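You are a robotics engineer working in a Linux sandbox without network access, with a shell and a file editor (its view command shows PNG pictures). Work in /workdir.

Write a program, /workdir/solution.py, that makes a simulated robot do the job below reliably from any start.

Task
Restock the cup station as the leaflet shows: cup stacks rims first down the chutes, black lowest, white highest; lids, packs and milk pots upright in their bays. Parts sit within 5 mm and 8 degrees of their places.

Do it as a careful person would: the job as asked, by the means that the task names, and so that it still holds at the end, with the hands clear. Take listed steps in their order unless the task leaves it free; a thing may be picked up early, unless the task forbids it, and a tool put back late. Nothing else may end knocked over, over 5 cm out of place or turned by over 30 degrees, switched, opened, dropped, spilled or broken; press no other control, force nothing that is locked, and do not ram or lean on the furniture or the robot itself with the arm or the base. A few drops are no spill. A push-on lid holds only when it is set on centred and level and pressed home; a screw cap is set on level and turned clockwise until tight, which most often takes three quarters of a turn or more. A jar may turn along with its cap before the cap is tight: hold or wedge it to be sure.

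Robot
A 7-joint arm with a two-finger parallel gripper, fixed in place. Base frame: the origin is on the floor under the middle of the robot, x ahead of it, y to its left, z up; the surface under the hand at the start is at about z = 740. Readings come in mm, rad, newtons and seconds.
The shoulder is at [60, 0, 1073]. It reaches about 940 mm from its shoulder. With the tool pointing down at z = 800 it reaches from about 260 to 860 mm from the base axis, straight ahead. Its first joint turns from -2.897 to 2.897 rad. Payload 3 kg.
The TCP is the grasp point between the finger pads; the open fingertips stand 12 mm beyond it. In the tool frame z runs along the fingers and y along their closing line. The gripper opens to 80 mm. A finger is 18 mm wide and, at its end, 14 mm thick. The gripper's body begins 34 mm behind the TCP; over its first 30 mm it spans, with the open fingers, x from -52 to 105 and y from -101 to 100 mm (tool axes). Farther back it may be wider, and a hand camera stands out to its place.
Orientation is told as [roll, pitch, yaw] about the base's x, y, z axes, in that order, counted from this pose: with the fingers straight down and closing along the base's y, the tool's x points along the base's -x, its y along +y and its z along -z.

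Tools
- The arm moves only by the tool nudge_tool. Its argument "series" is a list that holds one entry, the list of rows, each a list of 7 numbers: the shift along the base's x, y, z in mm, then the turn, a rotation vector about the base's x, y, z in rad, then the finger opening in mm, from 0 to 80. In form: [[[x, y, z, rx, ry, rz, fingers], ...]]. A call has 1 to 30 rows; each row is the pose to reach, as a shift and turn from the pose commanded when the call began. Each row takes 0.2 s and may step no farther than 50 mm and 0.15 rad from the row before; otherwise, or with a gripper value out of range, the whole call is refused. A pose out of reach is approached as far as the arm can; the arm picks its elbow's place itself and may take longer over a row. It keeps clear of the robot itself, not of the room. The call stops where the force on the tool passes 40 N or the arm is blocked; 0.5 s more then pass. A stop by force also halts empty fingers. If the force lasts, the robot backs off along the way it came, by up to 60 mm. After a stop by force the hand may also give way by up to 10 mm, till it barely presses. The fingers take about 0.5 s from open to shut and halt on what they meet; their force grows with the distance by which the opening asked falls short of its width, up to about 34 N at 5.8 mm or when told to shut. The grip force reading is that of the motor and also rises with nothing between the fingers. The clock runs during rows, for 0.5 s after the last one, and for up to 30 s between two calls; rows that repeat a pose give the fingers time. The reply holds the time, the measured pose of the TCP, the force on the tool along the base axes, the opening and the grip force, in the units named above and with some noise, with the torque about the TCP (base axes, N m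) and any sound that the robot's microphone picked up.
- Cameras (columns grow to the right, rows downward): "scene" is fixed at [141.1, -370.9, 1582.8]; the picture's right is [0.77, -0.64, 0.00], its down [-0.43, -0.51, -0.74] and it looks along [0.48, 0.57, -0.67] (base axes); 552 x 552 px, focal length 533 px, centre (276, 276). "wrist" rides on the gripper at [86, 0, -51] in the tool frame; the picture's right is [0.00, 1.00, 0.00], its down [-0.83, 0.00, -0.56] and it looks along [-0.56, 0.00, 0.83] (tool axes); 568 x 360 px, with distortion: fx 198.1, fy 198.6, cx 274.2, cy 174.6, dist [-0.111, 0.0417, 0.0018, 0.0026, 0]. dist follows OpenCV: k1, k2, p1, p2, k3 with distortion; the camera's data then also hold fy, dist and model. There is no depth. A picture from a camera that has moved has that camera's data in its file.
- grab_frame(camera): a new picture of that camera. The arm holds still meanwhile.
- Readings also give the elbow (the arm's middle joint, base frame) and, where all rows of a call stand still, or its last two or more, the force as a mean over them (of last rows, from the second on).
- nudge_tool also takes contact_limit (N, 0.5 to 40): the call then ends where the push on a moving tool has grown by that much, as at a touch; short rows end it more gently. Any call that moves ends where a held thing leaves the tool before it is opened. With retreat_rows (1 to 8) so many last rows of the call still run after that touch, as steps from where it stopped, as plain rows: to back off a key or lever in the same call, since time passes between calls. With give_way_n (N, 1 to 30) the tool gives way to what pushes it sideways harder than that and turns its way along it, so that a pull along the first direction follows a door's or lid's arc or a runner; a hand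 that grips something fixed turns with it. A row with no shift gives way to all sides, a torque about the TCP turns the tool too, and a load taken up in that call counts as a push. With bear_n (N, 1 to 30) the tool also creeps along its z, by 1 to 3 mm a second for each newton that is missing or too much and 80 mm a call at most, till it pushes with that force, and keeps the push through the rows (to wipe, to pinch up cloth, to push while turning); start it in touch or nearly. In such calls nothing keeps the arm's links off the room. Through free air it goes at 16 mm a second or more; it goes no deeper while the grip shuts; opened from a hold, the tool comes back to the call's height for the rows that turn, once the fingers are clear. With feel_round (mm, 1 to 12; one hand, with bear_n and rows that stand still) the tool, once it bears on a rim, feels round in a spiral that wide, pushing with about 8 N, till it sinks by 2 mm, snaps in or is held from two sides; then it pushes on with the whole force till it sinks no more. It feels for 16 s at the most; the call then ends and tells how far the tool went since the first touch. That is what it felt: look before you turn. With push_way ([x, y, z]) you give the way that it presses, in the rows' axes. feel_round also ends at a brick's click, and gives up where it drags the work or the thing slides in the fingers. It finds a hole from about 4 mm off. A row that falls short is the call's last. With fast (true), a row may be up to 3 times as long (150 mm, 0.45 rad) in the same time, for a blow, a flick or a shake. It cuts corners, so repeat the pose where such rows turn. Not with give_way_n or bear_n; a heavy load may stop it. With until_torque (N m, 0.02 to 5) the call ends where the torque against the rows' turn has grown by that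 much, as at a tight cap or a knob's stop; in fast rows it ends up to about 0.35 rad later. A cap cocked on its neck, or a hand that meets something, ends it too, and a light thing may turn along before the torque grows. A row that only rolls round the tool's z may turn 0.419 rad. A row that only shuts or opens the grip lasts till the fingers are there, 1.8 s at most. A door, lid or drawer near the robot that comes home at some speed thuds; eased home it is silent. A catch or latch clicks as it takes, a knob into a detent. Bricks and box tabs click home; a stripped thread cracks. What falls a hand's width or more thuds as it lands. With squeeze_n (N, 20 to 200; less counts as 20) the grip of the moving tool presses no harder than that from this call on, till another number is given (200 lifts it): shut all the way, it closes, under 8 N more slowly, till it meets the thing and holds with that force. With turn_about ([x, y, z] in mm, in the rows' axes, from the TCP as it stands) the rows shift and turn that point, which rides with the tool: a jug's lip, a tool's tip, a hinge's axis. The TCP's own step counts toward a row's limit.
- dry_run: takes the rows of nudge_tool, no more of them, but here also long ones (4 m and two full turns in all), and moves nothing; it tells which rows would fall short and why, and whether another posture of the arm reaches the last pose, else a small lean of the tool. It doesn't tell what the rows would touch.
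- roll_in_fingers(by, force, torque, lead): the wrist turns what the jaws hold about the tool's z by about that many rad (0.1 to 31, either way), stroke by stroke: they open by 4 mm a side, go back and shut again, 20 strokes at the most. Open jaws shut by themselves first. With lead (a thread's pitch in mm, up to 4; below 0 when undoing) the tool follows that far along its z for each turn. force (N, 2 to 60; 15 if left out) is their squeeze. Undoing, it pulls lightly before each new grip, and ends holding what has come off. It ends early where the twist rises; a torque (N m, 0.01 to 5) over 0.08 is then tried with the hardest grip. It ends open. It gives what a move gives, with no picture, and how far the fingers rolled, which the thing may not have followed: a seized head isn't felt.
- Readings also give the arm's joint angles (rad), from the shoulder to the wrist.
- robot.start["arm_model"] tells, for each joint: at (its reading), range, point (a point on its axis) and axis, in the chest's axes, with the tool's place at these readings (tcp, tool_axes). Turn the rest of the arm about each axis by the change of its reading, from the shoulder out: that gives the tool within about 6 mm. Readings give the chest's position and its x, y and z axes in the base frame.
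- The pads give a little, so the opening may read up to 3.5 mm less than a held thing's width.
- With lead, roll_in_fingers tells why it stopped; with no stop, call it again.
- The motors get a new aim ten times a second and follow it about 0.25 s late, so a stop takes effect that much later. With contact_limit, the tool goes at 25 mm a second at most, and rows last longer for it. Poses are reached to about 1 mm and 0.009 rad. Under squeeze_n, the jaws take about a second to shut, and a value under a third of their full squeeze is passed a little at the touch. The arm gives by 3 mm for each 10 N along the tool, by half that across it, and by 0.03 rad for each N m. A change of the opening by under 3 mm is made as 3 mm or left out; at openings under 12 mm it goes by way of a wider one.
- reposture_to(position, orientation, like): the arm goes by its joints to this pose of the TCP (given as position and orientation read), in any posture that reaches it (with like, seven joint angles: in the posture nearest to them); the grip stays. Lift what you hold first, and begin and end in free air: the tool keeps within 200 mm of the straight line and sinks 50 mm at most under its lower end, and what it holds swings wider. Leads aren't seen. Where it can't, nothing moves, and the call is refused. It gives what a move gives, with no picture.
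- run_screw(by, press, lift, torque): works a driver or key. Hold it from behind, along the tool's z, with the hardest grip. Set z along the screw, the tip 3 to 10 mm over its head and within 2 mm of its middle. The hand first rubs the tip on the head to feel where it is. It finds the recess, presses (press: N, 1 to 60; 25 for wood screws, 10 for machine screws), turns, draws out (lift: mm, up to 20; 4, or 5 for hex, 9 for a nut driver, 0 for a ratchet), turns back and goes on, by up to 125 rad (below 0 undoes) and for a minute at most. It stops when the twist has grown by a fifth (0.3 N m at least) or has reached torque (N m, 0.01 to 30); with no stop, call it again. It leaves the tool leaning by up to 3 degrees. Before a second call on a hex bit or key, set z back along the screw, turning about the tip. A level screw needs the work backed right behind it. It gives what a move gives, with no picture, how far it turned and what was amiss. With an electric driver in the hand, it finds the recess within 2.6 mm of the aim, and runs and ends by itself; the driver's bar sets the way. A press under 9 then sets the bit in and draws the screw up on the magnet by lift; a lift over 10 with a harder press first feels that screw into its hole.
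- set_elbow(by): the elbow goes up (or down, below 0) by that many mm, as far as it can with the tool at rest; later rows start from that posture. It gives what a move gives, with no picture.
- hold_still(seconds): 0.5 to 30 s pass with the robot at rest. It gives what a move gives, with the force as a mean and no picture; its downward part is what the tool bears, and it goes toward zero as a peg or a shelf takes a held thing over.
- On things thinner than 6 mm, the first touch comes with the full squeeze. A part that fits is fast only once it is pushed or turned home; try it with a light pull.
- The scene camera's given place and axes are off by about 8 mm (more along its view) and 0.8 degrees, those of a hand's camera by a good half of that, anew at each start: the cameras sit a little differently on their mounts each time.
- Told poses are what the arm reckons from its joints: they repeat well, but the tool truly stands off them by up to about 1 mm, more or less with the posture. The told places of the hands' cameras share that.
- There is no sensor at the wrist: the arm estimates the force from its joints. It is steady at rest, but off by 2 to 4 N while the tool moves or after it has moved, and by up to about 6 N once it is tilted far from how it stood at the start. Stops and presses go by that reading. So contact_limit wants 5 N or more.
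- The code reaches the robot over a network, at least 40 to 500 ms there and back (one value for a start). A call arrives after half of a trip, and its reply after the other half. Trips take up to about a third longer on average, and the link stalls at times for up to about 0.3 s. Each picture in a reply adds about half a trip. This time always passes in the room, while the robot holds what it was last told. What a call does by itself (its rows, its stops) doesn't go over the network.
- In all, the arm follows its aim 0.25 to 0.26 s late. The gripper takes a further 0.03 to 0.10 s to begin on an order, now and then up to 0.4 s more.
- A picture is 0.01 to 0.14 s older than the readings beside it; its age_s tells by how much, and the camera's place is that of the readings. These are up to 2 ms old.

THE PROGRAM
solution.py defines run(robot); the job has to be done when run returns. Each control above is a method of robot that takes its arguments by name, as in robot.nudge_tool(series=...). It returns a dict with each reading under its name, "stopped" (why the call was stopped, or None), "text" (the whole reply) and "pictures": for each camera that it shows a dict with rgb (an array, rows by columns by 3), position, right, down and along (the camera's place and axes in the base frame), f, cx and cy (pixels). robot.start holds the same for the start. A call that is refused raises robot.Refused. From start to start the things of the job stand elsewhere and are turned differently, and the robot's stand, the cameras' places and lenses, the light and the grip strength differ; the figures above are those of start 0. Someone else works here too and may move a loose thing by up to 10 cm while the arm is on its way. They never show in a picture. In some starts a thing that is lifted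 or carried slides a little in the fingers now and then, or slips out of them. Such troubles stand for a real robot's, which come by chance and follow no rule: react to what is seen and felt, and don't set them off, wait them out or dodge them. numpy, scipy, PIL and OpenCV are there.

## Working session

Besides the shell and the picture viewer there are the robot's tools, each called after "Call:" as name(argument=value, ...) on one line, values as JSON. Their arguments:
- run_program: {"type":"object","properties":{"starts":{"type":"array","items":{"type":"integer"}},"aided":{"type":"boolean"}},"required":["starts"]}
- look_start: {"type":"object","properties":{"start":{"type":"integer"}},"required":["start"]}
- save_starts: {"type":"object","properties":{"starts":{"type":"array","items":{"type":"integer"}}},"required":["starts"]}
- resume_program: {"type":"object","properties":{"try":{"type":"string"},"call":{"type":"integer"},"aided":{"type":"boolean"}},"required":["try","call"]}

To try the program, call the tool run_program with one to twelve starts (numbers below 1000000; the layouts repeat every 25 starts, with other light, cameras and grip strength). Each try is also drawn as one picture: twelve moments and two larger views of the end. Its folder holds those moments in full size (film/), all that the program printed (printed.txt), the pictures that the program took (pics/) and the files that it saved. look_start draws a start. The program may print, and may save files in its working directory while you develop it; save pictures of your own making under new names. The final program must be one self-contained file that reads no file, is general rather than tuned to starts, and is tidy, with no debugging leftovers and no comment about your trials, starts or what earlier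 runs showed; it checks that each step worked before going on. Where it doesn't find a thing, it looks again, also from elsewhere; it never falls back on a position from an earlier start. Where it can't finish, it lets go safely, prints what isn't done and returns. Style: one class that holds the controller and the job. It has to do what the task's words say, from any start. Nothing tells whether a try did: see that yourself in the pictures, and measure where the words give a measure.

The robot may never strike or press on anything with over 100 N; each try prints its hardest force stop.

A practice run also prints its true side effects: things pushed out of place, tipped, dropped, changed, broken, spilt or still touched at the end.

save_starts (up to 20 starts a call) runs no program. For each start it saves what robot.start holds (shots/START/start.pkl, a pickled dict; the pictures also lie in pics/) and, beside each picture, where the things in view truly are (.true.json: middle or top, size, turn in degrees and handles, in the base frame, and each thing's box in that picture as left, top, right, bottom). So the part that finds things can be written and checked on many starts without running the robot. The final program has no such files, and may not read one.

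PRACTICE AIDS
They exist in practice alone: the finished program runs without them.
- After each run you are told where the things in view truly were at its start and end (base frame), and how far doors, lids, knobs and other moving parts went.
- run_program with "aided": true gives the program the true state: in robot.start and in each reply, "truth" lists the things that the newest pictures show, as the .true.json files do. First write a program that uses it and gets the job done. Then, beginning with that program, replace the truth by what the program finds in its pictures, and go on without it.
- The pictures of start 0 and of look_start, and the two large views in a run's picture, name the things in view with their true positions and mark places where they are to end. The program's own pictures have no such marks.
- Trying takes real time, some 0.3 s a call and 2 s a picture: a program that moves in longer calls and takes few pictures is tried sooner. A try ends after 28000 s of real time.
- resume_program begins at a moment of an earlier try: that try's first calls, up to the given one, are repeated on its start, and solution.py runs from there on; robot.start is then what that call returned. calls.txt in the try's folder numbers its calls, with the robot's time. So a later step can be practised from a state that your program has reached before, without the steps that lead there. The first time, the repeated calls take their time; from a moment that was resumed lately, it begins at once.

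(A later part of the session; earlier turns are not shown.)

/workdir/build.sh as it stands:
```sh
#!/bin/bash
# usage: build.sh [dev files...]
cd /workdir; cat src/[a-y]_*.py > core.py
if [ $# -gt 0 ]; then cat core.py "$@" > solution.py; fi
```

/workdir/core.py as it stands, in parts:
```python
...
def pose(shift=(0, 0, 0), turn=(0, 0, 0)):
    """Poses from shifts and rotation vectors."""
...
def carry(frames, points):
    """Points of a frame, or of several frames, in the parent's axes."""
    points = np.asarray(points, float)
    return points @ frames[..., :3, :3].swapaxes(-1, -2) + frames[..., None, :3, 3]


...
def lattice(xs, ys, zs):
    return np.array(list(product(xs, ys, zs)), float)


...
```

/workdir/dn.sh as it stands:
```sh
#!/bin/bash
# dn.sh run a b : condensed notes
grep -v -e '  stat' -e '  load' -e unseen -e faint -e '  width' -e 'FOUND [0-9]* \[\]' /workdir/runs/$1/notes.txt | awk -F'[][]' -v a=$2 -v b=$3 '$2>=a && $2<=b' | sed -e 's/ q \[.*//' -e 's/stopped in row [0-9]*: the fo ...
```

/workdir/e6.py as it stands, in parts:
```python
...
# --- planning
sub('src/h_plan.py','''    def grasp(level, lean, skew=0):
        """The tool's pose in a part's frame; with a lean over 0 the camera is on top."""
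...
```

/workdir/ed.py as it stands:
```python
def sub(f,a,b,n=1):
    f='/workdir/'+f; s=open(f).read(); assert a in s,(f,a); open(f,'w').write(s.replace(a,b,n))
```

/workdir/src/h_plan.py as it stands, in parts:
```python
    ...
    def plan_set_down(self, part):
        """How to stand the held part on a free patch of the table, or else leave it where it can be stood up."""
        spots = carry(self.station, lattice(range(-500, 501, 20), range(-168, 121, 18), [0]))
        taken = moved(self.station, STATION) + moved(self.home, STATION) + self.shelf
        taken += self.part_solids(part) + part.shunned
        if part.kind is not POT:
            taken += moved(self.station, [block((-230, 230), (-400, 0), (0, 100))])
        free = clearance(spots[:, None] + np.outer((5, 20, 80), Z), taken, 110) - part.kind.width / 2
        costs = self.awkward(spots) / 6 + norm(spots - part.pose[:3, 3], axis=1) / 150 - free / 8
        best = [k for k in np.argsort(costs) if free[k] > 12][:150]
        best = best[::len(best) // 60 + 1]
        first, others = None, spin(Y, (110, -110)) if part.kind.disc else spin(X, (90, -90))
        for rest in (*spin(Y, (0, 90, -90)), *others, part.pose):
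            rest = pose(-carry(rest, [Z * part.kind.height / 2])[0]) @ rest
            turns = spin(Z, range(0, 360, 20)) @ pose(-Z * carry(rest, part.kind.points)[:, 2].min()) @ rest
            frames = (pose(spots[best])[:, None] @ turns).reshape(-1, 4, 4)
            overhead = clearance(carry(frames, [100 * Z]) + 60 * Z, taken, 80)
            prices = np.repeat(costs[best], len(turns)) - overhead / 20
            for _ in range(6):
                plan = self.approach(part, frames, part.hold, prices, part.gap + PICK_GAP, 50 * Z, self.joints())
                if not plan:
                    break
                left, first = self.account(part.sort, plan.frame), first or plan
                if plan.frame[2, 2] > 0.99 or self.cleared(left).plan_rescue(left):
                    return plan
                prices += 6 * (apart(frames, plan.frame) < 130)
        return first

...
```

Call:
resume_program(try="023_start113", call=192)

```text
start 113: the program ran to its end; ended at 465 s after 82 calls; force stops 0; side effects: none; picture: runs/026_start113/film.png
truly, at the start (base frame, mm): cup station middle [490.0, 402.0, 837.0], turned -43.0 degrees; black espresso cup stack middle [296.0, 631.0, 808.0], turned -52.0 degrees; brown espresso cup stack middle [239.0, 733.0, 808.0], turned -66.0 degrees; white espresso cup stack middle [76.0, 580.0, 808.0], turned -44.0 degrees; black espresso cup stack middle [344.0, 754.0, 808.0], turned 106.0 degrees; brown espresso cup stack middle [170.0, 535.0, 808.0], turned -66.0 degrees; white espresso cup stack middle [181.0, 663.0, 808.0], turned -31.0 degrees; black espresso lid stack middle [644.0, 16.0, 763.0], turned -52.0 degrees; white espresso lid stack middle [567.0, 112.0, 763.0], turned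 -45.0 degrees; black espresso lid stack middle [468.0, 97.0, 763.0], turned -44.0 degrees; stirrer pack middle [806.0, 289.0, 789.0], turned 125.0 degrees; stirrer pack middle [771.0, 198.0, 789.0], turned -163.0 degrees; sugar pack middle [715.0, 237.0, 789.0], turned -52.0 degrees; sugar pack middle [716.0, 65.0, 789.0], turned -88.0 degrees; coffee pack middle [569.0, -39.0, 789.0], turned -57.0 degrees; coffee pack middle [849.0, 91.0, 789.0], turned -140.0 degrees
truly, at the end (base frame, mm): cup station middle [490.0, 402.0, 837.0], turned -43.0 degrees; black espresso cup stack middle [323.0, 480.0, 820.0], turned -118.0 degrees; brown espresso cup stack middle [609.0, 275.0, 869.0], turned -47.0 degrees; white espresso cup stack middle [389.0, 548.0, 915.0], turned -149.0 degrees; black espresso cup stack middle [578.0, 239.0, 821.0], turned -12.0 degrees; brown espresso cup stack middle [357.0, 514.0, 868.0], turned -76.0 degrees; white espresso cup stack middle [181.0, 663.0, 808.0], turned -31.0 degrees; black espresso lid stack middle [644.0, 16.0, 763.0], turned -52.0 degrees; white espresso lid stack middle [567.0, 112.0, 763.0], turned -45.0 degrees; black espresso lid stack middle [468.0, 97.0, 763.0], turned -44.0 degrees; stirrer pack middle [806.0, 289.0, 789.0], turned 125.0 degrees; stirrer pack middle [771.0, 198.0, 789.0], turned -163.0 degrees; sugar pack middle [715.0, 237.0, 789.0], turned -52.0 degrees; sugar pack middle [716.0, 65.0, 789.0], turned -88.0 degrees; coffee pack middle [569.0, -39.0, 789.0], turned -57.0 degrees; coffee pack middle [849.0, 91.0, 789.0], turned -140.0 degrees
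023_start113 47
solution.py:1995: UserWarning: Gimbal lock detected. Setting third angle to zero since it is not possible to uniquely determine all angles.
  self.fetch(slot)
filled 5 241 465.3
```

Call:
resume_program(try="021_start104", call=344)

```text
start 104: the program ran to its end; ended at 761 s after 110 calls; force stops 0; side effects: none; picture: runs/027_start104/film.png
truly, at the start (base frame, mm): cup station middle [588.0, 260.0, 837.0], turned -90.0 degrees; black espresso cup stack middle [607.0, 525.0, 808.0], turned -68.0 degrees; brown espresso cup stack middle [666.0, 678.0, 808.0], turned -91.0 degrees; white espresso cup stack middle [461.0, 633.0, 808.0], turned 158.0 degrees; black espresso cup stack middle [693.0, 554.0, 808.0], turned 172.0 degrees; brown espresso cup stack middle [517.0, 532.0, 808.0], turned -83.0 degrees; white espresso cup stack middle [565.0, 627.0, 808.0], turned -119.0 degrees; black espresso lid stack middle [497.0, -143.0, 763.0], turned 104.0 degrees; white espresso lid stack middle [407.0, 136.0, 763.0], turned -80.0 degrees; black espresso lid stack middle [414.0, 35.0, 763.0], turned -123.0 degrees; stirrer pack middle [435.0, 311.0, 789.0], turned 108.0 degrees; stirrer pack middle [752.0, -122.0, 789.0], turned -25.0 degrees; sugar pack middle [736.0, 73.0, 789.0], turned 173.0 degrees; sugar pack middle [604.0, -148.0, 789.0], turned 55.0 degrees; coffee pack middle [653.0, -50.0, 789.0], turned 63.0 degrees; coffee pack middle [722.0, 13.0, 789.0], turned -71.0 degrees
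truly, at the end (base frame, mm): cup station middle [587.0, 260.0, 837.0], turned -90.0 degrees; black espresso cup stack middle [529.0, 433.0, 820.0], turned 137.0 degrees; brown espresso cup stack middle [577.0, 86.0, 868.0], turned 43.0 degrees; white espresso cup stack middle [625.0, 433.0, 915.0], turned -178.0 degrees; black espresso cup stack middle [529.0, 83.0, 820.0], turned 16.0 degrees; brown espresso cup stack middle [577.0, 432.0, 868.0], turned 164.0 degrees; white espresso cup stack middle [624.0, 89.0, 915.0], turned -82.0 degrees; black espresso lid stack middle [497.0, -143.0, 763.0], turned 104.0 degrees; white espresso lid stack middle [407.0, 136.0, 763.0], turned -80.0 degrees; black espresso lid stack middle [414.0, 35.0, 763.0], turned -123.0 degrees; stirrer pack middle [420.0, -240.0, 754.0], turned 121.0 degrees; stirrer pack middle [625.0, 347.0, 841.0], turned -90.0 degrees; sugar pack middle [604.0, -148.0, 789.0], turned 55.0 degrees; coffee pack middle [653.0, -50.0, 789.0], turned 63.0 degrees; coffee pack middle [722.0, 13.0, 789.0], turned -71.0 degrees; milk pot middle [394.0, 522.0, 753.0], turned 3.0 degrees
021_start104 78
filled 7 172 760.8
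```

```bash
cd /workdir; for r in 024_start123 025_start114 026_start113 027_start104; do echo == $r; ./dn.sh $r 0 999; done; grep -h -e '  load' -e width runs/024_start123/notes.txt runs/025_start114/notes.txt | cut -c1-70 | head -20
```

```text
== 024_start123
[9] HUNT ['coffee pack']
[16] FOUND 19 [('coffee pack', [-10, -13, 70], 0.92, -0.5)]
[16] RESCUE coffee pack [-10. -13. 70.] room 3.24 level 15.0 slr [100. 42. 158.]
[20] SET DOWN
[22] STOP touch [-2.9, 2.7, 3.7] [ 499. -108. 25.]
[22] at [ 498. -127. 18.]
[25] FOUND 19 [('coffee pack', [499, -118, 22], 0.98, 0.0)]
[25] RESCUE coffee pack [ 499. -118. 22.] room 12.0 level 74.0 slr [-90. -37. 0.]
[29] SET DOWN
[29] STOP the held thing left the tool; the commanded pose is now the measured o [-2.7, 0.4, -1.8] [502. -63. 131.]
[29] ! the coffee pack slipped out of the fingers
[32] FOUND 19 [('coffee pack', [516, -40, 14], 1.06, 0.0)]
[32] RESCUE coffee pack [516. -40. 14.] room 5.4 level 74.0 slr [ 0. -50. 0.]
[35] STOP stopped in row 4: the held thing left the tool; the commanded pose is [-2.8, -1.7, -1.4] [488. 33. 69.]
[35] ! the coffee pack slipped out of the fingers
[38] FOUND 19 [('coffee pack', [514, -30, 14], 1.05, 0.0)]
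[38] RESCUE coffee pack [514. -30. 14.] room 5.4 level 74.0 slr [ 0. -50. 0.]
[42] SET DOWN
[44] at [500. -60. 0.]
[47] FOUND 19 [('coffee pack', [501, -59, 0], 1.04, 1.0)]
[47] TAKE coffee pack [501. -59. 0.] room 12.0 level 74.0 slr [ 0. 10. 0.]
[51] PUT [9] room 10.88
[53] STOP touch [-0.6, -0.8, 1.8] [ 53. 37. 134.]
== 025_start114
[9] HUNT ['stirrer pack']
[16] FOUND 19 [('stirrer pack', [57, -90, 56], 0.92, -0.2)]
[16] RESCUE stirrer pack [ 57. -90. 56.] room 4.28 level 15.0 slr [110. 62. 180.]
[20] SET DOWN
[22] STOP touch [-0.7, -1.8, 1.7] [-334. -59. 36.]
[22] at [-331. -73. 28.]
[25] FOUND 19 [('stirrer pack', [-331, -69, 22], 0.73, 0.0)]
[25] TAKE stirrer pack [244. -23. 0.] room 10.04 level 74.0 slr [ 0. -32. 0.]
[29] PUT [6] room 12.0
== 026_start113
[3] FOUND 19 [('brown cup', [-87, -152, 37], 0.67, -0.1)]
[3] RESCUE brown cup [ -87. -152. 37.] room 9.78 level 61.0 slr [ 0. 90. 0.]
[7] SET DOWN
[7] ! there is no free way for the arm
[7] SET DOWN
[7] ! there is no free way for the arm
[7] SET DOWN
[9] at [-380. -168. -0.]
[12] FOUND 19 [('brown cup', [-379, -170, 0], 0.74, 1.0)]
[12] TAKE brown cup [-379. -170. 0.] room 12.0 level 110.0 slr [ 0. 30. 0.]
[16] PUT [4] room 12.0
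== 027_start104
[9] HUNT ['stirrer pack']
[16] FOUND 19 [('stirrer pack', [-57, -46, 71], 0.77, -0.5)]
[16] RESCUE stirrer pack [-57. -46. 71.] room 12.0 level 15.0 slr [ -0. 75. 180.]
[20] SET DOWN
[22] STOP touch [-1.2, -0.7, -0.1] [ 533. -150. 26.]
[22] at [ 543. -143. 16.]
[25] FOUND 19 [('stirrer pack', [543, -144, 14], 0.9, 0.0)]
[25] TAKE stirrer pack [383. 163. 0.] room 12.0 level 74.0 slr [ 0. -10. 0.]
[29] PUT [6] room 12.0
[18]   width 35.5
[20]   load 0.58 [ -7.1  -0.1  -4.1 -41.7   4.4 -51.1] 28.4
[21]   load 0.3 [ -7.   -0.1  -4.  -41.8   4.6 -51. ] 28.4
[22]   load 0.3 [ -7.   -0.1  -4.  -41.7   4.5 -51.1] 28.4
[27]   width 20.5
[29]   load 0.97 [-0.8  0.3  0.6  0.   0.5  0. ] 20.5
[34]   width 35.2
[40]   width 35.3
[42]   load 0.95 [-0.2  0.1  1.1 -0.   1.  -0. ] 35.3
[43]   load 0.81 [-0.2  0.1  1.1  0.   0.9 -0. ] 35.3
[44]   load 0.82 [-0.2  0.2  1.1 -0.   0.9 -0. ] 35.3
[49]   width 35.3
[51]   load 0.95 [-0.5  0.4  0.3 -0.  -0.3  0. ] 35.3
[52]   load 0.7 [-0.5  0.1  0.1 -0.   0.   0. ] 35.3
[53]   load 0.41 [-0.5  0.2  0.  -0.   0.4  0. ] 35.3
[18]   width 28.2
[20]   load 0.42 [-1.6  0.2 -0.6 18.3  8.   8.1] 28.2
[21]   load 0.42 [-1.6  0.2 -0.6 18.3  8.   8.1] 28.2
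[22]   load 0.45 [-1.6  0.2 -0.6 18.3  8.   8.1] 28.2
[27]   width 35.2
```

```bash
cd /workdir; cat > y5.py <<'E'
from ed import sub
sub('src/h_plan.py','''        spots = carry(self.station, lattice(range(-500, 501, 20), range(-168, 121, 18), [0]))
''','''        spots = lattice(range(-500, 501, 20), range(-168, 121, 18), [0])
        spots, outer = carry(self.station, spots), np.maximum(np.abs(spots[:, :2]) - (420, 110), 0).sum(1)
''')
sub('src/h_plan.py','''norm(spots - part.pose[:3, 3], axis=1) / 150 - free / 8''','''norm(spots - part.pose[:3, 3], axis=1) / 150 + outer / 20 - free / 8''')
E
python y5.py; ./build.sh; cat par.sh; (time ./par.sh p10.py $(seq 0 24)) 2>&1 | cut -c1-420
```

```text
#!/bin/bash
# par.sh script args... : splits args over two processes
export OMP_NUM_THREADS=1; cd /workdir; s=$1; shift; a=(); b=(); k=0
for x in "$@"; do if [ $((k%2)) = 0 ]; then a+=($x); else b+=($x); fi; k=$((k+1)); done
(timeout 570 python3 -u $s "${a[@]}" > v/pa.txt 2>&1 &  timeout 570 python3 -u $s "${b[@]}" > v/pb.txt 2>&1; wait); cat v/pa.txt v/pb.txt
Traceback (most recent call last):
  File "/workdir/p10.py", line 36, in <module>
    j=load(i); j.__class__=Dry; j.out=[]; j.n=0; j.robot.Refused=KeyError; t=time.time()
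  File "/workdir/p2.py", line 4, in load
    j=job(i); j.mount,j.station=cal[i]; ps,j.shelf=pickle.load(open(f'v/parts{i}.pkl','rb'))
                                ~~~^^^
KeyError: 0
1 92s 0 1 2 3 4 5 6 (route 9s) 7 (route 9s) 8 (route 15s) 9 (route 10s) 10 RESCUE suP[277,-71] r12 lv74 sk-90 le45 ro0 ->suP[340,30] r12 11 12 13 14 15 16 17 18
3 92s 0 1 2 (route 17s) 3 4 5 6 7 8 RESCUE coP[257,107] r12 lv74 sk-110 le-25 ro0 ->coP[420,120] r12 (route 11s) 9 (route 11s) 10 11 12 13 14 15 16 17 18
5 74s 0 1 2 3 4 5 RESCUE stP[256,60] r12 lv74 sk-90 le-25 ro0 ->stP[420,-60] r12 6 RESCUE stP[274,148] r12 lv74 sk-90 le25 ro0 ->stP[300,84] r12 pickstP[300,84] r4 7 8 9 10 11 12 13 14 15 16 17 18
7 82s 0 1 2 3 4 5 SLIDE [-100.    0.] True 0.0 RESCUE stP[175,143] r12 lv74 sk180 le0 ro0 ->stP[280,102] r12 SLIDE [ 0. -0.] True 0.0 6 7 8 pickcoP[273,177] r2 (route 9s) 9 (route 8s) 10 11 12 13 14 15 16 17 18
9 84s 0 1 2 3 4 5 SLIDE [-100.  -40.] True 0.0 RESCUE suP[144,151] r12 lv74 sk80 le-12 ro0 ->suP[-440,-28] r12 SLIDE [0. 0.] True 0.0 6 7 (route 10s) 8 9 10 11 12 13 (route 11s) 14 15 16 17 18
11 76s 0 1 2 3 4 5 6 RESCUE stP[330,224] r11 lv90 sk90 le-50 ro0 ->stP[-340,-96] r12 7 8 9 10 11 12 13 14 15 16 17 18
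13 49s 0 1 2 3 4 5 6 7 8 9 10 11 12 13 14 15 16 17 18

real	9m30.051s
user	9m12.595s
sys	0m5.002s
```

```bash
cd /workdir; (./par.sh p10.py 2 15 4 17 6 19 8 21 10 23 12 16 14 18) 2>&1 | cut -c1-420
```

```text
2 84s 0 1 2 3 4 5 6 7 8 9 (route 10s) 10 11 12 13 14 15 16 17 18
4 67s 0 1 2 3 4 5 SLIDE [-60.   0.] True 0.0 RESCUE suP[189,146] r3 lv90 sk-170 le0 ro0 ->suP[-400,-96] r12 SLIDE [ 0. -0.] True 0.0 6 7 8 RESCUE coP[249,132] r11 lv74 sk70 le12 ro0 ->coP[320,84] r12 9 10 11 12 13 14 15 16 17 18
6 80s 0 1 2 (route 13s) 3 4 5 6 7 8 RESCUE coP[220,150] r6 lv90 sk30 le-12 ro0 ->coP[380,102] r12 9 RESCUE suP[323,269] r12 lv74 sk80 le-50 ro0 ->suP[380,102] r12 10 RESCUE suP[256,266] r6 lv74 sk0 le-12 ro-22 ->suP[380,102] r12 11 12 13 14 15 16 17 18
8 103s 0 1 2 3 4 5 RESCUE stP[220,157] r4 lv74 sk90 le0 ro0 ->stP[-340,-6] r12 SLIDE [-60.   0.] True 0.0 RESCUE suP[273,257] r3 lv90 sk-10 le45 ro0 (route 14s) ->suP[-460,-96] r12 SLIDE [-0.  0.] True 0.0 6 RESCUE stP[268,72] r12 lv74 sk90 le-12 ro0 (route 12s) ->stP[-340,-6] r12 7 8 9 10 11 12 13 14 15 16 17 18
10 72s 0 1 2 3 4 5 SLIDE [-100.    0.] True 0.0 RESCUE stP[162,153] r11 lv90 sk90 le0 ro0 ->stP[-440,-96] r12 SLIDE [ 0. -0.] True 0.0 6 pickstP[242,163] r2 7 8 RESCUE coP[258,-72] r12 lv74 sk-90 le-12 ro0 ->coP[320,66] r12 9 10 11 12 13 14 15 16 17 18
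12 84s 0 1 2 3 4 5 6 7 8 9 10 RESCUE suP[388,258] r12 lv74 sk-10 le-50 ro0 ->suP[420,102] r12 11 12 13 14 15 16 17 18
15 80s 0 1 2 3 4 5 6 7 8 9 10 11 12 (route 13s) 13 (route 9s) 14 15 16 17 18
17 83s 0 1 2 3 4 5 6 7 RESCUE coP[434,186] r12 lv74 sk90 le-25 ro0 ->coP[400,102] r12 8 RESCUE coP[282,182] r11 lv74 sk-10 le0 ro0 ->coP[380,102] r12 9 10 11 12 13 14 15 16 17 18
19 61s 0 1 2 3 4 5 6 7 8 RESCUE coP[299,198] r12 lv90 sk90 le-25 ro0 ->coP[340,-78] r12 9 10 RESCUE suP[409,194] r12 lv90 sk10 le53 ro-0 ->suP[420,-114] r12 11 12 13 14 15 16 17 18
21 65s 0 1 2 3 4 5 6 7 8 (route 8s) 9 10 picksuP[274,129] r3 11 12 13 14 15 16 17 18
23 78s 0 1 2 3 4 5 6 7 (route 9s) 8 9 10 11 12(r3) 13 14 15 16 17 18
16 72s 0 1 2 3 4 5 6 7 8 9 10 RESCUE suP[456,167] r12 lv74 sk90 le25 ro-0 ->suP[340,48] r12 11 12 13 14 15 16 17 18
18 91s 0 1 2 3 4 5 6 7 (route 10s) 8 pickcoP[269,266] r4 9 10 picksuP[-5,157] r3 11 (route 16s) 12 13 14 15 16 17 18
```

```bash
cd /workdir; cat v/pa.txt | tail -2 | cut -c1-300; (./par.sh p10.py 14 20 22 24) 2>&1 | cut -c1-420; (./par.sh o12.py 1 2 3 4 5 6) 2>&1 | cut -c1-200
```

```text
10 72s 0 1 2 3 4 5 SLIDE [-100.    0.] True 0.0 RESCUE stP[162,153] r11 lv90 sk90 le0 ro0 ->stP[-440,-96] r12 SLIDE [ 0. -0.] True 0.0 6 pickstP[242,163] r2 7 8 RESCUE coP[258,-72] r12 lv74 sk-90 le-12 ro0 ->coP[320,66] r12 9 10 11 12 13 14 15 16 17 18
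12 84s 0 1 2 3 4 5 6 7 8 9 10 RESCUE suP[388,258] r12 lv74 sk-10 le-50 ro0 ->suP[420,102] r12 11 12 13 14 15 16 17 18
14 142s RESCUE brC[-422,209] r12 lv122 sk0 le45 ro0 ->brC[-420,120] r12 0 1 2 3 4 5 6 7 (route 10s) 8 RESCUE coP[206,-199] r12 lv90 sk80 le37 ro-0 (route 35s) ->coP[460,30] r12 (route 21s) 9 (route 11s) 10 11 12 13 14 15 16 17 18
22 88s 0 1 2 3 4 5 6 pickstP[276,134] r4 7 8 (route 12s) 9 10 11 12 13 14 15 16 (route 12s) 17 pickmiP[-177,-157] r4 18
20 98s RESCUE blC[-282,194] r10 lv122 sk0 le-37 ro0 0 1 2 3 4 5 (route 11s) 6 7 8 9 10 11 12 13 14 15 16 (route 10s) 17 pickmiP[173,-154] r3 18
24 104s 0 1 2 3 4 5 SLIDE [-100.    0.] True 0.0 RESCUE suP[176,176] r12 lv74 sk20 le-12 ro-0 ->suP[-440,-96] r12 SLIDE [0. 0.] True 0.0 6 7 8 RESCUE coP[424,146] r12 lv74 sk90 le12 ro0 (route 12s) ->coP[-340,-6] r12 9 10 11 12 13 (route 11s) 14 15 16 17 18
1 shelf [-213.  115.  246.  122.] 19 min {'cup': (0.69, 0.31), 'pac': (0.84, 0.0), 'lid': (0.68, 0.44), 'pot': (0.71, 0.17)} err [1.65 0.86] 0.89 0.4 32.5
3 shelf [-231.  168.  227.  154.] 19 min {'cup': (0.57, 0.27), 'pac': (0.76, 0.19), 'lid': (0.69, 0.45), 'pot': (0.92, 0.0)} err [1.7  0.97] 0.84 0.8 29.8
5 shelf [-227.  135.  231.  157.] 19 min {'cup': (0.64, 0.27), 'pac': (0.8, 0.23), 'lid': (0.65, 0.37), 'pot': (0.85, 0.0)} err [1.43 1.76] 0.82 0.4 47.1
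2 shelf [-253.  148.  205.  169.] 19 min {'cup': (0.71, 0.22), 'pac': (0.75, 0.37), 'lid': (0.66, 0.4), 'pot': (0.79, 0.0)} err [2.24 0.7 ] 1.1 0.4 34.0
4 shelf [-219.  162.  240.  160.] 19 min {'cup': (0.6, 0.42), 'pac': (0.72, 0.19), 'lid': (0.6, 0.27), 'pot': (0.91, 0.0)} err [2.69 1.43] 1.33 0.5 98.0
6 shelf [-230.  174.  229.  175.] 19 min {'cup': (0.59, 0.22), 'pac': (0.8, 0.34), 'lid': (0.63, 0.61), 'pot': (0.86, 0.21)} err [3.51 1.45] 1.49 0.4 27.9
```

```bash
cd /workdir; ./build.sh devbase.py dev4.py; python -c "import solution"
```

```text
(no output)
```

Call:
run_program(starts=[119,124,125,126,127,128,129,132,134,135], aided=true)

```text
start 119: the program ran to its end; ended at 1562 s after 751 calls; force stops 0; side effects: none; picture: runs/028_start119/film.png
truly, at the start (base frame, mm): cup station middle [459.0, 451.0, 837.0], turned -42.0 degrees; black espresso cup stack middle [289.0, 667.0, 808.0], turned -63.0 degrees; brown espresso cup stack middle [244.0, 784.0, 808.0], turned -61.0 degrees; white espresso cup stack middle [105.0, 623.0, 808.0], turned -42.0 degrees; black espresso cup stack middle [358.0, 795.0, 808.0], turned -65.0 degrees; brown espresso cup stack middle [174.0, 553.0, 808.0], turned -46.0 degrees; white espresso cup stack middle [161.0, 703.0, 808.0], turned -48.0 degrees; black espresso lid stack middle [837.0, 161.0, 763.0], turned -148.0 degrees; white espresso lid stack middle [430.0, 199.0, 763.0], turned -23.0 degrees; black espresso lid stack middle [517.0, 132.0, 763.0], turned -76.0 degrees; stirrer pack middle [643.0, 264.0, 789.0], turned -50.0 degrees; stirrer pack middle [731.0, 255.0, 789.0], turned -159.0 degrees; sugar pack middle [729.0, 43.0, 789.0], turned 95.0 degrees; sugar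 pack middle [893.0, 319.0, 789.0], turned 169.0 degrees; coffee pack middle [683.0, 316.0, 789.0], turned -47.0 degrees; coffee pack middle [814.0, 396.0, 789.0], turned -20.0 degrees
truly, at the end (base frame, mm): cup station middle [459.0, 451.0, 837.0], turned -42.0 degrees; black espresso cup stack middle [293.0, 524.0, 821.0], turned -140.0 degrees; brown espresso cup stack middle [583.0, 325.0, 868.0], turned 165.0 degrees; white espresso cup stack middle [355.0, 596.0, 916.0], turned -100.0 degrees; black espresso cup stack middle [550.0, 291.0, 821.0], turned 156.0 degrees; brown espresso cup stack middle [325.0, 559.0, 868.0], turned -91.0 degrees; white espresso cup stack middle [614.0, 360.0, 915.0], turned -116.0 degrees; white espresso lid stack middle [430.0, 198.0, 763.0], turned -25.0 degrees; black espresso lid stack middle [517.0, 132.0, 763.0], turned -76.0 degrees; stirrer pack middle [446.0, 514.0, 841.0], turned -43.0 degrees; stirrer pack middle [421.0, 537.0, 841.0], turned 138.0 degrees; sugar pack middle [464.0, 276.0, 769.0], turned 150.0 degrees; sugar pack middle [704.0, 97.0, 789.0], turned 58.0 degrees; coffee pack middle [548.0, 420.0, 841.0], turned 138.0 degrees; coffee pack middle [482.0, 458.0, 846.0], turned -43.0 degrees; milk pot middle [-2.0, 653.0, 753.0], turned -30.0 degrees
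solution.py:1995: UserWarning: Gimbal lock detected. Setting third angle to zero since it is not possible to uniquely determine all angles.
  if not self.clear_station() and not self.make_room(slot):
ERR RuntimeError('time cap')
drops [6, 9, 10] unfilled [10, 11, 12, 13, 14, 15, 16, 17, 18]
filled 10 2601 1561.4

start 124: the program ran to its end; ended at 2080 s after 1117 calls; force stops 0; side effects: none; picture: runs/028_start124/film.png
truly, at the start (base frame, mm): cup station middle [498.0, 292.0, 837.0], turned -48.0 degrees; black espresso cup stack middle [327.0, 508.0, 808.0], turned -40.0 degrees; brown espresso cup stack middle [328.0, 662.0, 808.0], turned -50.0 degrees; white espresso cup stack middle [146.0, 525.0, 808.0], turned -176.0 degrees; black espresso cup stack middle [512.0, 691.0, 808.0], turned -35.0 degrees; brown espresso cup stack middle [228.0, 402.0, 808.0], turned -62.0 degrees; white espresso cup stack middle [251.0, 619.0, 808.0], turned 37.0 degrees; black espresso lid stack middle [750.0, -94.0, 763.0], turned 102.0 degrees; white espresso lid stack middle [697.0, 57.0, 763.0], turned -44.0 degrees; black espresso lid stack middle [646.0, -160.0, 763.0], turned -50.0 degrees; stirrer pack middle [525.0, 17.0, 789.0], turned 8.0 degrees; stirrer pack middle [790.0, 144.0, 789.0], turned -17.0 degrees; sugar pack middle [747.0, 282.0, 789.0], turned 20.0 degrees; sugar pack middle [814.0, 37.0, 789.0], turned -170.0 degrees; coffee pack middle [832.0, 208.0, 789.0], turned -133.0 degrees; coffee pack middle [892.0, 78.0, 789.0], turned 100.0 degrees
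truly, at the end (base frame, mm): cup station middle [498.0, 291.0, 837.0], turned -48.0 degrees; black espresso cup stack middle [338.0, 384.0, 820.0], turned -73.0 degrees; brown espresso cup stack middle [608.0, 154.0, 868.0], turned -95.0 degrees; white espresso cup stack middle [410.0, 444.0, 915.0], turned 140.0 degrees; black espresso cup stack middle [572.0, 123.0, 820.0], turned 179.0 degrees; brown espresso cup stack middle [373.0, 415.0, 868.0], turned -73.0 degrees; white espresso cup stack middle [640.0, 189.0, 915.0], turned -56.0 degrees; black espresso lid stack middle [530.0, 224.0, 771.0], turned 95.0 degrees; white espresso lid stack middle [482.0, 277.0, 771.0], turned 171.0 degrees; black espresso lid stack middle [435.0, 331.0, 771.0], turned -24.0 degrees; stirrer pack middle [491.0, 356.0, 841.0], turned 132.0 degrees; stirrer pack middle [468.0, 381.0, 841.0], turned -48.0 degrees; sugar pack middle [514.0, 330.0, 841.0], turned 132.0 degrees; sugar pack middle [539.0, 304.0, 841.0], turned -48.0 degrees; coffee pack middle [585.0, 252.0, 841.0], turned 132.0 degrees; coffee pack middle [560.0, 278.0, 841.0], turned 132.0 degrees
drops [9, 10, 12] unfilled []
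filled 19 2568 2079.5

start 125: the program ran to its end; ended at 726 s after 398 calls; force stops 0; side effects: none; picture: runs/028_start125/film.png
truly, at the start (base frame, mm): cup station middle [562.0, 295.0, 837.0], turned -90.0 degrees; black espresso cup stack middle [595.0, 575.0, 808.0], turned -99.0 degrees; brown espresso cup stack middle [680.0, 666.0, 808.0], turned -77.0 degrees; white espresso cup stack middle [415.0, 667.0, 808.0], turned 77.0 degrees; black espresso cup stack middle [717.0, 583.0, 808.0], turned 82.0 degrees; brown espresso cup stack middle [393.0, 444.0, 808.0], turned -60.0 degrees; white espresso cup stack middle [593.0, 699.0, 808.0], turned -90.0 degrees; black espresso lid stack middle [573.0, -76.0, 763.0], turned -31.0 degrees; white espresso lid stack middle [472.0, 15.0, 763.0], turned -101.0 degrees; black espresso lid stack middle [375.0, 83.0, 763.0], turned -112.0 degrees; stirrer pack middle [656.0, 6.0, 789.0], turned -145.0 degrees; stirrer pack middle [559.0, 15.0, 789.0], turned -136.0 degrees; sugar pack middle [788.0, -10.0, 789.0], turned -32.0 degrees; sugar pack middle [720.0, -90.0, 789.0], turned -39.0 degrees; coffee pack middle [715.0, -198.0, 789.0], turned -161.0 degrees; coffee pack middle [730.0, 170.0, 790.0], turned 42.0 degrees
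truly, at the end (base frame, mm): cup station middle [562.0, 295.0, 837.0], turned -90.0 degrees; black espresso cup stack middle [504.0, 467.0, 820.0], turned 115.0 degrees; brown espresso cup stack middle [552.0, 122.0, 868.0], turned 91.0 degrees; white espresso cup stack middle [598.0, 468.0, 916.0], turned 98.0 degrees; black espresso cup stack middle [505.0, 123.0, 821.0], turned -101.0 degrees; brown espresso cup stack middle [551.0, 470.0, 868.0], turned 165.0 degrees; white espresso cup stack middle [600.0, 122.0, 915.0], turned 44.0 degrees; black espresso lid stack middle [573.0, -76.0, 763.0], turned -31.0 degrees; white espresso lid stack middle [472.0, 15.0, 763.0], turned -101.0 degrees; black espresso lid stack middle [375.0, 83.0, 763.0], turned -112.0 degrees; stirrer pack middle [537.0, 382.0, 781.0], turned -90.0 degrees; stirrer pack middle [599.0, 382.0, 841.0], turned -89.0 degrees; sugar pack middle [788.0, -10.0, 789.0], turned -32.0 degrees; sugar pack middle [720.0, -90.0, 789.0], turned -39.0 degrees; coffee pack middle [730.0, 170.0, 790.0], turned 42.0 degrees; milk pot middle [487.0, 593.0, 753.0], turned -18.0 degrees
ERR RuntimeError('slot 7 unfilled')
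drops [7] unfilled [7, 8, 9, 10, 11, 12, 13, 14, 15, 16, 17, 18]
filled 7 1754 726.3

start 126: the program ran to its end; ended at 1436 s after 1003 calls; force stops 0; side effects: none; picture: runs/028_start126/film.png
truly, at the start (base frame, mm): cup station middle [531.0, 269.0, 837.0], turned -91.0 degrees; black espresso cup stack middle [521.0, 533.0, 808.0], turned -104.0 degrees; brown espresso cup stack middle [647.0, 612.0, 808.0], turned 133.0 degrees; white espresso cup stack middle [331.0, 647.0, 808.0], turned -102.0 degrees; black espresso cup stack middle [494.0, 707.0, 808.0], turned 44.0 degrees; brown espresso cup stack middle [396.0, 543.0, 808.0], turned -105.0 degrees; white espresso cup stack middle [541.0, 618.0, 808.0], turned -88.0 degrees; black espresso lid stack middle [363.0, -140.0, 763.0], turned -98.0 degrees; white espresso lid stack middle [380.0, -22.0, 763.0], turned -91.0 degrees; black espresso lid stack middle [299.0, -53.0, 763.0], turned -94.0 degrees; stirrer pack middle [540.0, -25.0, 789.0], turned -104.0 degrees; stirrer pack middle [558.0, -110.0, 789.0], turned 20.0 degrees; sugar pack middle [458.0, -81.0, 789.0], turned 55.0 degrees; sugar pack middle [456.0, -7.0, 789.0], turned -18.0 degrees; coffee pack middle [411.0, -248.0, 789.0], turned -51.0 degrees; coffee pack middle [531.0, -219.0, 789.0], turned -55.0 degrees
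truly, at the end (base frame, mm): cup station middle [531.0, 269.0, 837.0], turned -91.0 degrees; black espresso cup stack middle [470.0, 98.0, 820.0], turned 165.0 degrees; brown espresso cup stack middle [518.0, 96.0, 868.0], turned -138.0 degrees; white espresso cup stack middle [571.0, 441.0, 915.0], turned -83.0 degrees; black espresso cup stack middle [476.0, 443.0, 820.0], turned -116.0 degrees; brown espresso cup stack middle [524.0, 440.0, 868.0], turned 139.0 degrees; white espresso cup stack middle [565.0, 92.0, 915.0], turned -99.0 degrees; black espresso lid stack middle [512.0, 340.0, 771.0], turned 151.0 degrees; white espresso lid stack middle [510.0, 270.0, 771.0], turned 154.0 degrees; black espresso lid stack middle [509.0, 198.0, 771.0], turned 1.0 degrees; stirrer pack middle [571.0, 321.0, 841.0], turned -91.0 degrees; stirrer pack middle [569.0, 354.0, 841.0], turned 89.0 degrees; sugar pack middle [569.0, 285.0, 841.0], turned 89.0 degrees; sugar pack middle [569.0, 251.0, 841.0], turned 89.0 degrees; coffee pack middle [567.0, 181.0, 841.0], turned 89.0 degrees; coffee pack middle [568.0, 216.0, 841.0], turned 89.0 degrees
drops [5, 7, 8, 9, 10] unfilled []
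filled 19 2023 1436.2

start 127: the program ran to its end; ended at 1173 s after 652 calls; force stops 0; side effects: none; picture: runs/028_start127/film.png
truly, at the start (base frame, mm): cup station middle [506.0, -186.0, 837.0], turned -136.0 degrees; black espresso cup stack middle [726.0, 42.0, 808.0], turned -138.0 degrees; brown espresso cup stack middle [851.0, 53.0, 808.0], turned 21.0 degrees; white espresso cup stack middle [680.0, 188.0, 808.0], turned 122.0 degrees; black espresso cup stack middle [768.0, -78.0, 808.0], turned 135.0 degrees; brown espresso cup stack middle [540.0, 113.0, 808.0], turned -71.0 degrees; white espresso cup stack middle [759.0, 117.0, 808.0], turned -138.0 degrees; black espresso lid stack middle [119.0, -427.0, 763.0], turned 20.0 degrees; white espresso lid stack middle [136.0, -297.0, 763.0], turned -34.0 degrees; black espresso lid stack middle [245.0, -189.0, 763.0], turned 12.0 degrees; stirrer pack middle [399.0, -51.0, 789.0], turned -140.0 degrees; stirrer pack middle [166.0, -564.0, 789.0], turned -173.0 degrees; sugar pack middle [351.0, -491.0, 789.0], turned 126.0 degrees; sugar pack middle [191.0, -363.0, 789.0], turned -111.0 degrees; coffee pack middle [468.0, -514.0, 789.0], turned -120.0 degrees; coffee pack middle [439.0, -591.0, 789.0], turned 78.0 degrees
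truly, at the end (base frame, mm): cup station middle [506.0, -186.0, 837.0], turned -136.0 degrees; black espresso cup stack middle [341.0, -266.0, 821.0], turned 82.0 degrees; brown espresso cup stack middle [374.0, -300.0, 868.0], turned -134.0 degrees; white espresso cup stack middle [407.0, -334.0, 915.0], turned -153.0 degrees; black espresso cup stack middle [590.0, -26.0, 820.0], turned 36.0 degrees; brown espresso cup stack middle [626.0, -56.0, 868.0], turned -163.0 degrees; white espresso cup stack middle [659.0, -90.0, 915.0], turned -111.0 degrees; black espresso lid stack middle [119.0, -427.0, 763.0], turned 20.0 degrees; white espresso lid stack middle [136.0, -297.0, 763.0], turned -34.0 degrees; black espresso lid stack middle [245.0, -189.0, 763.0], turned 12.0 degrees; stirrer pack middle [570.0, -177.0, 841.0], turned -136.0 degrees; stirrer pack middle [596.0, -153.0, 841.0], turned -136.0 degrees; sugar pack middle [545.0, -201.0, 841.0], turned -136.0 degrees; sugar pack middle [427.0, -230.0, 781.0], turned -136.0 degrees; coffee pack middle [496.0, -249.0, 841.0], turned -137.0 degrees; coffee pack middle [471.0, -274.0, 841.0], turned -136.0 degrees
ERR RuntimeError('slot 11 unfilled')
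drops [5, 7, 11] unfilled [11, 12, 13, 14, 15, 16, 17, 18]
filled 11 2346 1172.8

start 128: the program ran to its end; ended at 2103 s after 1133 calls; force stops 0; side effects: none; picture: runs/028_start128/film.png
truly, at the start (base frame, mm): cup station middle [538.0, 243.0, 837.0], turned -88.0 degrees; black espresso cup stack middle [527.0, 521.0, 808.0], turned -93.0 degrees; brown espresso cup stack middle [632.0, 655.0, 808.0], turned -170.0 degrees; white espresso cup stack middle [436.0, 666.0, 808.0], turned -60.0 degrees; black espresso cup stack middle [722.0, 534.0, 808.0], turned -144.0 degrees; brown espresso cup stack middle [442.0, 519.0, 808.0], turned -91.0 degrees; white espresso cup stack middle [624.0, 567.0, 808.0], turned -70.0 degrees; black espresso lid stack middle [364.0, -163.0, 763.0], turned 48.0 degrees; white espresso lid stack middle [454.0, -43.0, 763.0], turned -96.0 degrees; black espresso lid stack middle [359.0, 52.0, 763.0], turned 174.0 degrees; stirrer pack middle [636.0, -86.0, 789.0], turned -144.0 degrees; stirrer pack middle [478.0, -127.0, 789.0], turned -54.0 degrees; sugar pack middle [542.0, -243.0, 789.0], turned -85.0 degrees; sugar pack middle [558.0, -112.0, 789.0], turned 71.0 degrees; coffee pack middle [653.0, -11.0, 789.0], turned -137.0 degrees; coffee pack middle [552.0, -52.0, 789.0], turned 92.0 degrees
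truly, at the end (base frame, mm): cup station middle [538.0, 243.0, 837.0], turned -88.0 degrees; black espresso cup stack middle [475.0, 416.0, 820.0], turned -163.0 degrees; brown espresso cup stack middle [533.0, 68.0, 868.0], turned 22.0 degrees; white espresso cup stack middle [570.0, 419.0, 915.0], turned -42.0 degrees; black espresso cup stack middle [486.0, 70.0, 821.0], turned -20.0 degrees; brown espresso cup stack middle [522.0, 414.0, 868.0], turned 166.0 degrees; white espresso cup stack middle [580.0, 68.0, 915.0], turned 139.0 degrees; black espresso lid stack middle [514.0, 314.0, 771.0], turned -70.0 degrees; white espresso lid stack middle [516.0, 243.0, 771.0], turned 158.0 degrees; black espresso lid stack middle [520.0, 172.0, 771.0], turned 172.0 degrees; stirrer pack middle [574.0, 297.0, 841.0], turned 92.0 degrees; stirrer pack middle [572.0, 332.0, 841.0], turned 92.0 degrees; sugar pack middle [577.0, 227.0, 841.0], turned -88.0 degrees; sugar pack middle [576.0, 262.0, 841.0], turned 92.0 degrees; coffee pack middle [578.0, 193.0, 841.0], turned 92.0 degrees; coffee pack middle [578.0, 158.0, 841.0], turned -88.0 degrees
drops [6, 9, 10, 11] unfilled []
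filled 19 2391 2101.9

start 129: the program ran to its end; ended at 1810 s after 1028 calls; force stops 0; side effects: none; picture: runs/028_start129/film.png
truly, at the start (base frame, mm): cup station middle [588.0, 260.0, 837.0], turned -90.0 degrees; black espresso cup stack middle [607.0, 525.0, 808.0], turned -68.0 degrees; brown espresso cup stack middle [666.0, 678.0, 808.0], turned -91.0 degrees; white espresso cup stack middle [461.0, 633.0, 808.0], turned 158.0 degrees; black espresso cup stack middle [693.0, 554.0, 808.0], turned 172.0 degrees; brown espresso cup stack middle [517.0, 532.0, 808.0], turned -83.0 degrees; white espresso cup stack middle [565.0, 627.0, 808.0], turned -119.0 degrees; black espresso lid stack middle [497.0, -143.0, 763.0], turned 104.0 degrees; white espresso lid stack middle [407.0, 136.0, 763.0], turned -80.0 degrees; black espresso lid stack middle [414.0, 35.0, 763.0], turned -123.0 degrees; stirrer pack middle [435.0, 311.0, 789.0], turned 108.0 degrees; stirrer pack middle [752.0, -122.0, 789.0], turned -25.0 degrees; sugar pack middle [736.0, 73.0, 789.0], turned 173.0 degrees; sugar pack middle [604.0, -148.0, 789.0], turned 55.0 degrees; coffee pack middle [653.0, -50.0, 789.0], turned 63.0 degrees; coffee pack middle [722.0, 13.0, 789.0], turned -71.0 degrees
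truly, at the end (base frame, mm): cup station middle [586.0, 261.0, 837.0], turned -90.0 degrees; black espresso cup stack middle [529.0, 435.0, 820.0], turned 137.0 degrees; brown espresso cup stack middle [576.0, 89.0, 868.0], turned 65.0 degrees; white espresso cup stack middle [624.0, 435.0, 915.0], turned -143.0 degrees; black espresso cup stack middle [529.0, 89.0, 820.0], turned -16.0 degrees; brown espresso cup stack middle [576.0, 433.0, 868.0], turned 164.0 degrees; white espresso cup stack middle [624.0, 86.0, 915.0], turned 86.0 degrees; black espresso lid stack middle [492.0, -147.0, 763.0], turned 100.0 degrees; white espresso lid stack middle [407.0, 136.0, 763.0], turned -80.0 degrees; black espresso lid stack middle [414.0, 35.0, 763.0], turned -123.0 degrees; stirrer pack middle [624.0, 346.0, 841.0], turned 90.0 degrees; stirrer pack middle [624.0, 311.0, 841.0], turned -90.0 degrees; sugar pack middle [624.0, 277.0, 841.0], turned -90.0 degrees; sugar pack middle [488.0, 161.0, 778.0], turned -180.0 degrees; coffee pack middle [624.0, 174.0, 841.0], turned 90.0 degrees; coffee pack middle [624.0, 209.0, 841.0], turned -90.0 degrees
ERR RuntimeError('time cap')
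drops [2, 3, 7, 8, 10, 11] unfilled [11, 12, 13, 14, 15, 16, 17, 18]
filled 11 2657 1809.1

start 132: the program ran to its end; ended at 1721 s after 977 calls; force stops 0; side effects: none; picture: runs/028_start132/film.png
truly, at the start (base frame, mm): cup station middle [350.0, -474.0, 837.0], turned 180.0 degrees; black espresso cup stack middle [606.0, -528.0, 808.0], turned -178.0 degrees; brown espresso cup stack middle [777.0, -574.0, 808.0], turned -103.0 degrees; white espresso cup stack middle [723.0, -382.0, 808.0], turned 98.0 degrees; black espresso cup stack middle [633.0, -611.0, 808.0], turned 32.0 degrees; brown espresso cup stack middle [635.0, -404.0, 808.0], turned -154.0 degrees; white espresso cup stack middle [721.0, -464.0, 808.0], turned -175.0 degrees; black espresso lid stack middle [-55.0, -379.0, 763.0], turned 143.0 degrees; white espresso lid stack middle [75.0, -383.0, 763.0], turned 166.0 degrees; black espresso lid stack middle [82.0, -289.0, 763.0], turned 170.0 degrees; stirrer pack middle [175.0, -618.0, 789.0], turned 80.0 degrees; stirrer pack middle [-32.0, -702.0, 789.0], turned 134.0 degrees; sugar pack middle [10.0, -528.0, 789.0], turned 164.0 degrees; sugar pack middle [75.0, -502.0, 789.0], turned 178.0 degrees; coffee pack middle [77.0, -652.0, 789.0], turned -99.0 degrees; coffee pack middle [-39.0, -460.0, 789.0], turned -67.0 degrees
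truly, at the end (base frame, mm): cup station middle [350.0, -473.0, 837.0], turned 180.0 degrees; black espresso cup stack middle [177.0, -415.0, 820.0], turned 74.0 degrees; brown espresso cup stack middle [175.0, -462.0, 868.0], turned 47.0 degrees; white espresso cup stack middle [522.0, -510.0, 915.0], turned 133.0 degrees; black espresso cup stack middle [526.0, -416.0, 821.0], turned 168.0 degrees; brown espresso cup stack middle [524.0, -463.0, 868.0], turned -106.0 degrees; white espresso cup stack middle [177.0, -510.0, 915.0], turned 25.0 degrees; black espresso lid stack middle [421.0, -453.0, 771.0], turned 35.0 degrees; white espresso lid stack middle [349.0, -448.0, 771.0], turned 70.0 degrees; black espresso lid stack middle [279.0, -453.0, 771.0], turned -71.0 degrees; stirrer pack middle [437.0, -511.0, 841.0], turned 0.0 degrees; stirrer pack middle [403.0, -512.0, 841.0], turned -180.0 degrees; sugar pack middle [368.0, -511.0, 841.0], turned 180.0 degrees; sugar pack middle [333.0, -511.0, 841.0], turned 0.0 degrees; coffee pack middle [299.0, -510.0, 841.0], turned 180.0 degrees; coffee pack middle [264.0, -510.0, 841.0], turned 180.0 degrees
drops [0, 6, 7, 8, 10] unfilled []
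filled 19 2277 1720.5

start 134: the program ran to its end; ended at 609 s after 330 calls; force stops 0; side effects: rs cups b2 on the floor; picture: runs/028_start134/film.png
truly, at the start (base frame, mm): cup station middle [474.0, 150.0, 837.0], turned -90.0 degrees; black espresso cup stack middle [554.0, 420.0, 808.0], turned -118.0 degrees; brown espresso cup stack middle [567.0, 521.0, 808.0], turned -82.0 degrees; white espresso cup stack middle [293.0, 424.0, 808.0], turned -95.0 degrees; black espresso cup stack middle [686.0, 458.0, 808.0], turned 35.0 degrees; brown espresso cup stack middle [429.0, 438.0, 808.0], turned -92.0 degrees; white espresso cup stack middle [475.0, 557.0, 808.0], turned -95.0 degrees; black espresso lid stack middle [346.0, -241.0, 763.0], turned 174.0 degrees; white espresso lid stack middle [478.0, -145.0, 763.0], turned -62.0 degrees; black espresso lid stack middle [319.0, -132.0, 763.0], turned -113.0 degrees; stirrer pack middle [732.0, -225.0, 789.0], turned 77.0 degrees; stirrer pack middle [274.0, -254.0, 789.0], turned -90.0 degrees; sugar pack middle [556.0, -230.0, 789.0], turned -13.0 degrees; sugar pack middle [626.0, 6.0, 789.0], turned -77.0 degrees; coffee pack middle [662.0, -173.0, 789.0], turned 50.0 degrees; coffee pack middle [623.0, -359.0, 789.0], turned 150.0 degrees
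truly, at the end (base frame, mm): cup station middle [474.0, 150.0, 837.0], turned -90.0 degrees; black espresso cup stack middle [417.0, 324.0, 821.0], turned -145.0 degrees; brown espresso cup stack middle [464.0, -26.0, 868.0], turned -78.0 degrees; white espresso cup stack middle [511.0, 324.0, 916.0], turned 104.0 degrees; black espresso cup stack middle [417.0, -24.0, 821.0], turned -107.0 degrees; brown espresso cup stack middle [464.0, 323.0, 868.0], turned 178.0 degrees; white espresso cup stack middle [488.0, 350.0, 28.0], turned 73.0 degrees; black espresso lid stack middle [346.0, -241.0, 763.0], turned 174.0 degrees; white espresso lid stack middle [478.0, -145.0, 763.0], turned -62.0 degrees; black espresso lid stack middle [319.0, -132.0, 763.0], turned -113.0 degrees; stirrer pack middle [732.0, -225.0, 789.0], turned 77.0 degrees; stirrer pack middle [274.0, -254.0, 789.0], turned -90.0 degrees; sugar pack middle [556.0, -230.0, 789.0], turned -13.0 degrees; sugar pack middle [626.0, 6.0, 789.0], turned -77.0 degrees; coffee pack middle [662.0, -173.0, 789.0], turned 50.0 degrees; coffee pack middle [623.0, -359.0, 789.0], turned 150.0 degrees
ERR RuntimeError('slot 5 unfilled')
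drops [5] unfilled [5, 6, 7, 8, 9, 10, 11, 12, 13, 14, 15, 16, 17, 18]
filled 5 1719 609.0

start 135: the program ran to its end; ended at 775 s after 423 calls; force stops 0; side effects: none; picture: runs/028_start135/film.png
truly, at the start (base frame, mm): cup station middle [568.0, 192.0, 837.0], turned -89.0 degrees; black espresso cup stack middle [618.0, 473.0, 808.0], turned -86.0 degrees; brown espresso cup stack middle [775.0, 563.0, 808.0], turned 176.0 degrees; white espresso cup stack middle [457.0, 564.0, 808.0], turned -57.0 degrees; black espresso cup stack middle [734.0, 472.0, 808.0], turned 57.0 degrees; brown espresso cup stack middle [536.0, 455.0, 808.0], turned -77.0 degrees; white espresso cup stack middle [567.0, 576.0, 808.0], turned -96.0 degrees; black espresso lid stack middle [570.0, -270.0, 763.0], turned 153.0 degrees; white espresso lid stack middle [355.0, -197.0, 763.0], turned 95.0 degrees; black espresso lid stack middle [389.0, -49.0, 763.0], turned -103.0 degrees; stirrer pack middle [735.0, -49.0, 789.0], turned -79.0 degrees; stirrer pack middle [724.0, 32.0, 789.0], turned -83.0 degrees; sugar pack middle [750.0, -247.0, 789.0], turned -87.0 degrees; sugar pack middle [802.0, -116.0, 789.0], turned 28.0 degrees; coffee pack middle [501.0, -69.0, 789.0], turned 171.0 degrees; coffee pack middle [613.0, -108.0, 789.0], turned 63.0 degrees
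truly, at the end (base frame, mm): cup station middle [569.0, 192.0, 837.0], turned -89.0 degrees; black espresso cup stack middle [510.0, 366.0, 821.0], turned 155.0 degrees; brown espresso cup stack middle [560.0, 17.0, 868.0], turned -15.0 degrees; white espresso cup stack middle [608.0, 21.0, 915.0], turned -97.0 degrees; black espresso cup stack middle [513.0, 17.0, 820.0], turned -43.0 degrees; brown espresso cup stack middle [557.0, 363.0, 868.0], turned -165.0 degrees; white espresso cup stack middle [604.0, 364.0, 915.0], turned -74.0 degrees; black espresso lid stack middle [570.0, -270.0, 763.0], turned 153.0 degrees; white espresso lid stack middle [355.0, -197.0, 763.0], turned 95.0 degrees; black espresso lid stack middle [389.0, -49.0, 763.0], turned -103.0 degrees; stirrer pack middle [676.0, -48.0, 754.0], turned 11.0 degrees; stirrer pack middle [605.0, 278.0, 841.0], turned -89.0 degrees; sugar pack middle [750.0, -247.0, 789.0], turned -87.0 degrees; sugar pack middle [802.0, -116.0, 789.0], turned 28.0 degrees; coffee pack middle [501.0, -69.0, 789.0], turned 171.0 degrees; coffee pack middle [613.0, -108.0, 789.0], turned 63.0 degrees
ERR RuntimeError('slot 7 unfilled')
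drops [6, 7] unfilled [7, 8, 9, 10, 11, 12, 13, 14, 15, 16, 17, 18]
filled 7 1610 774.9
```

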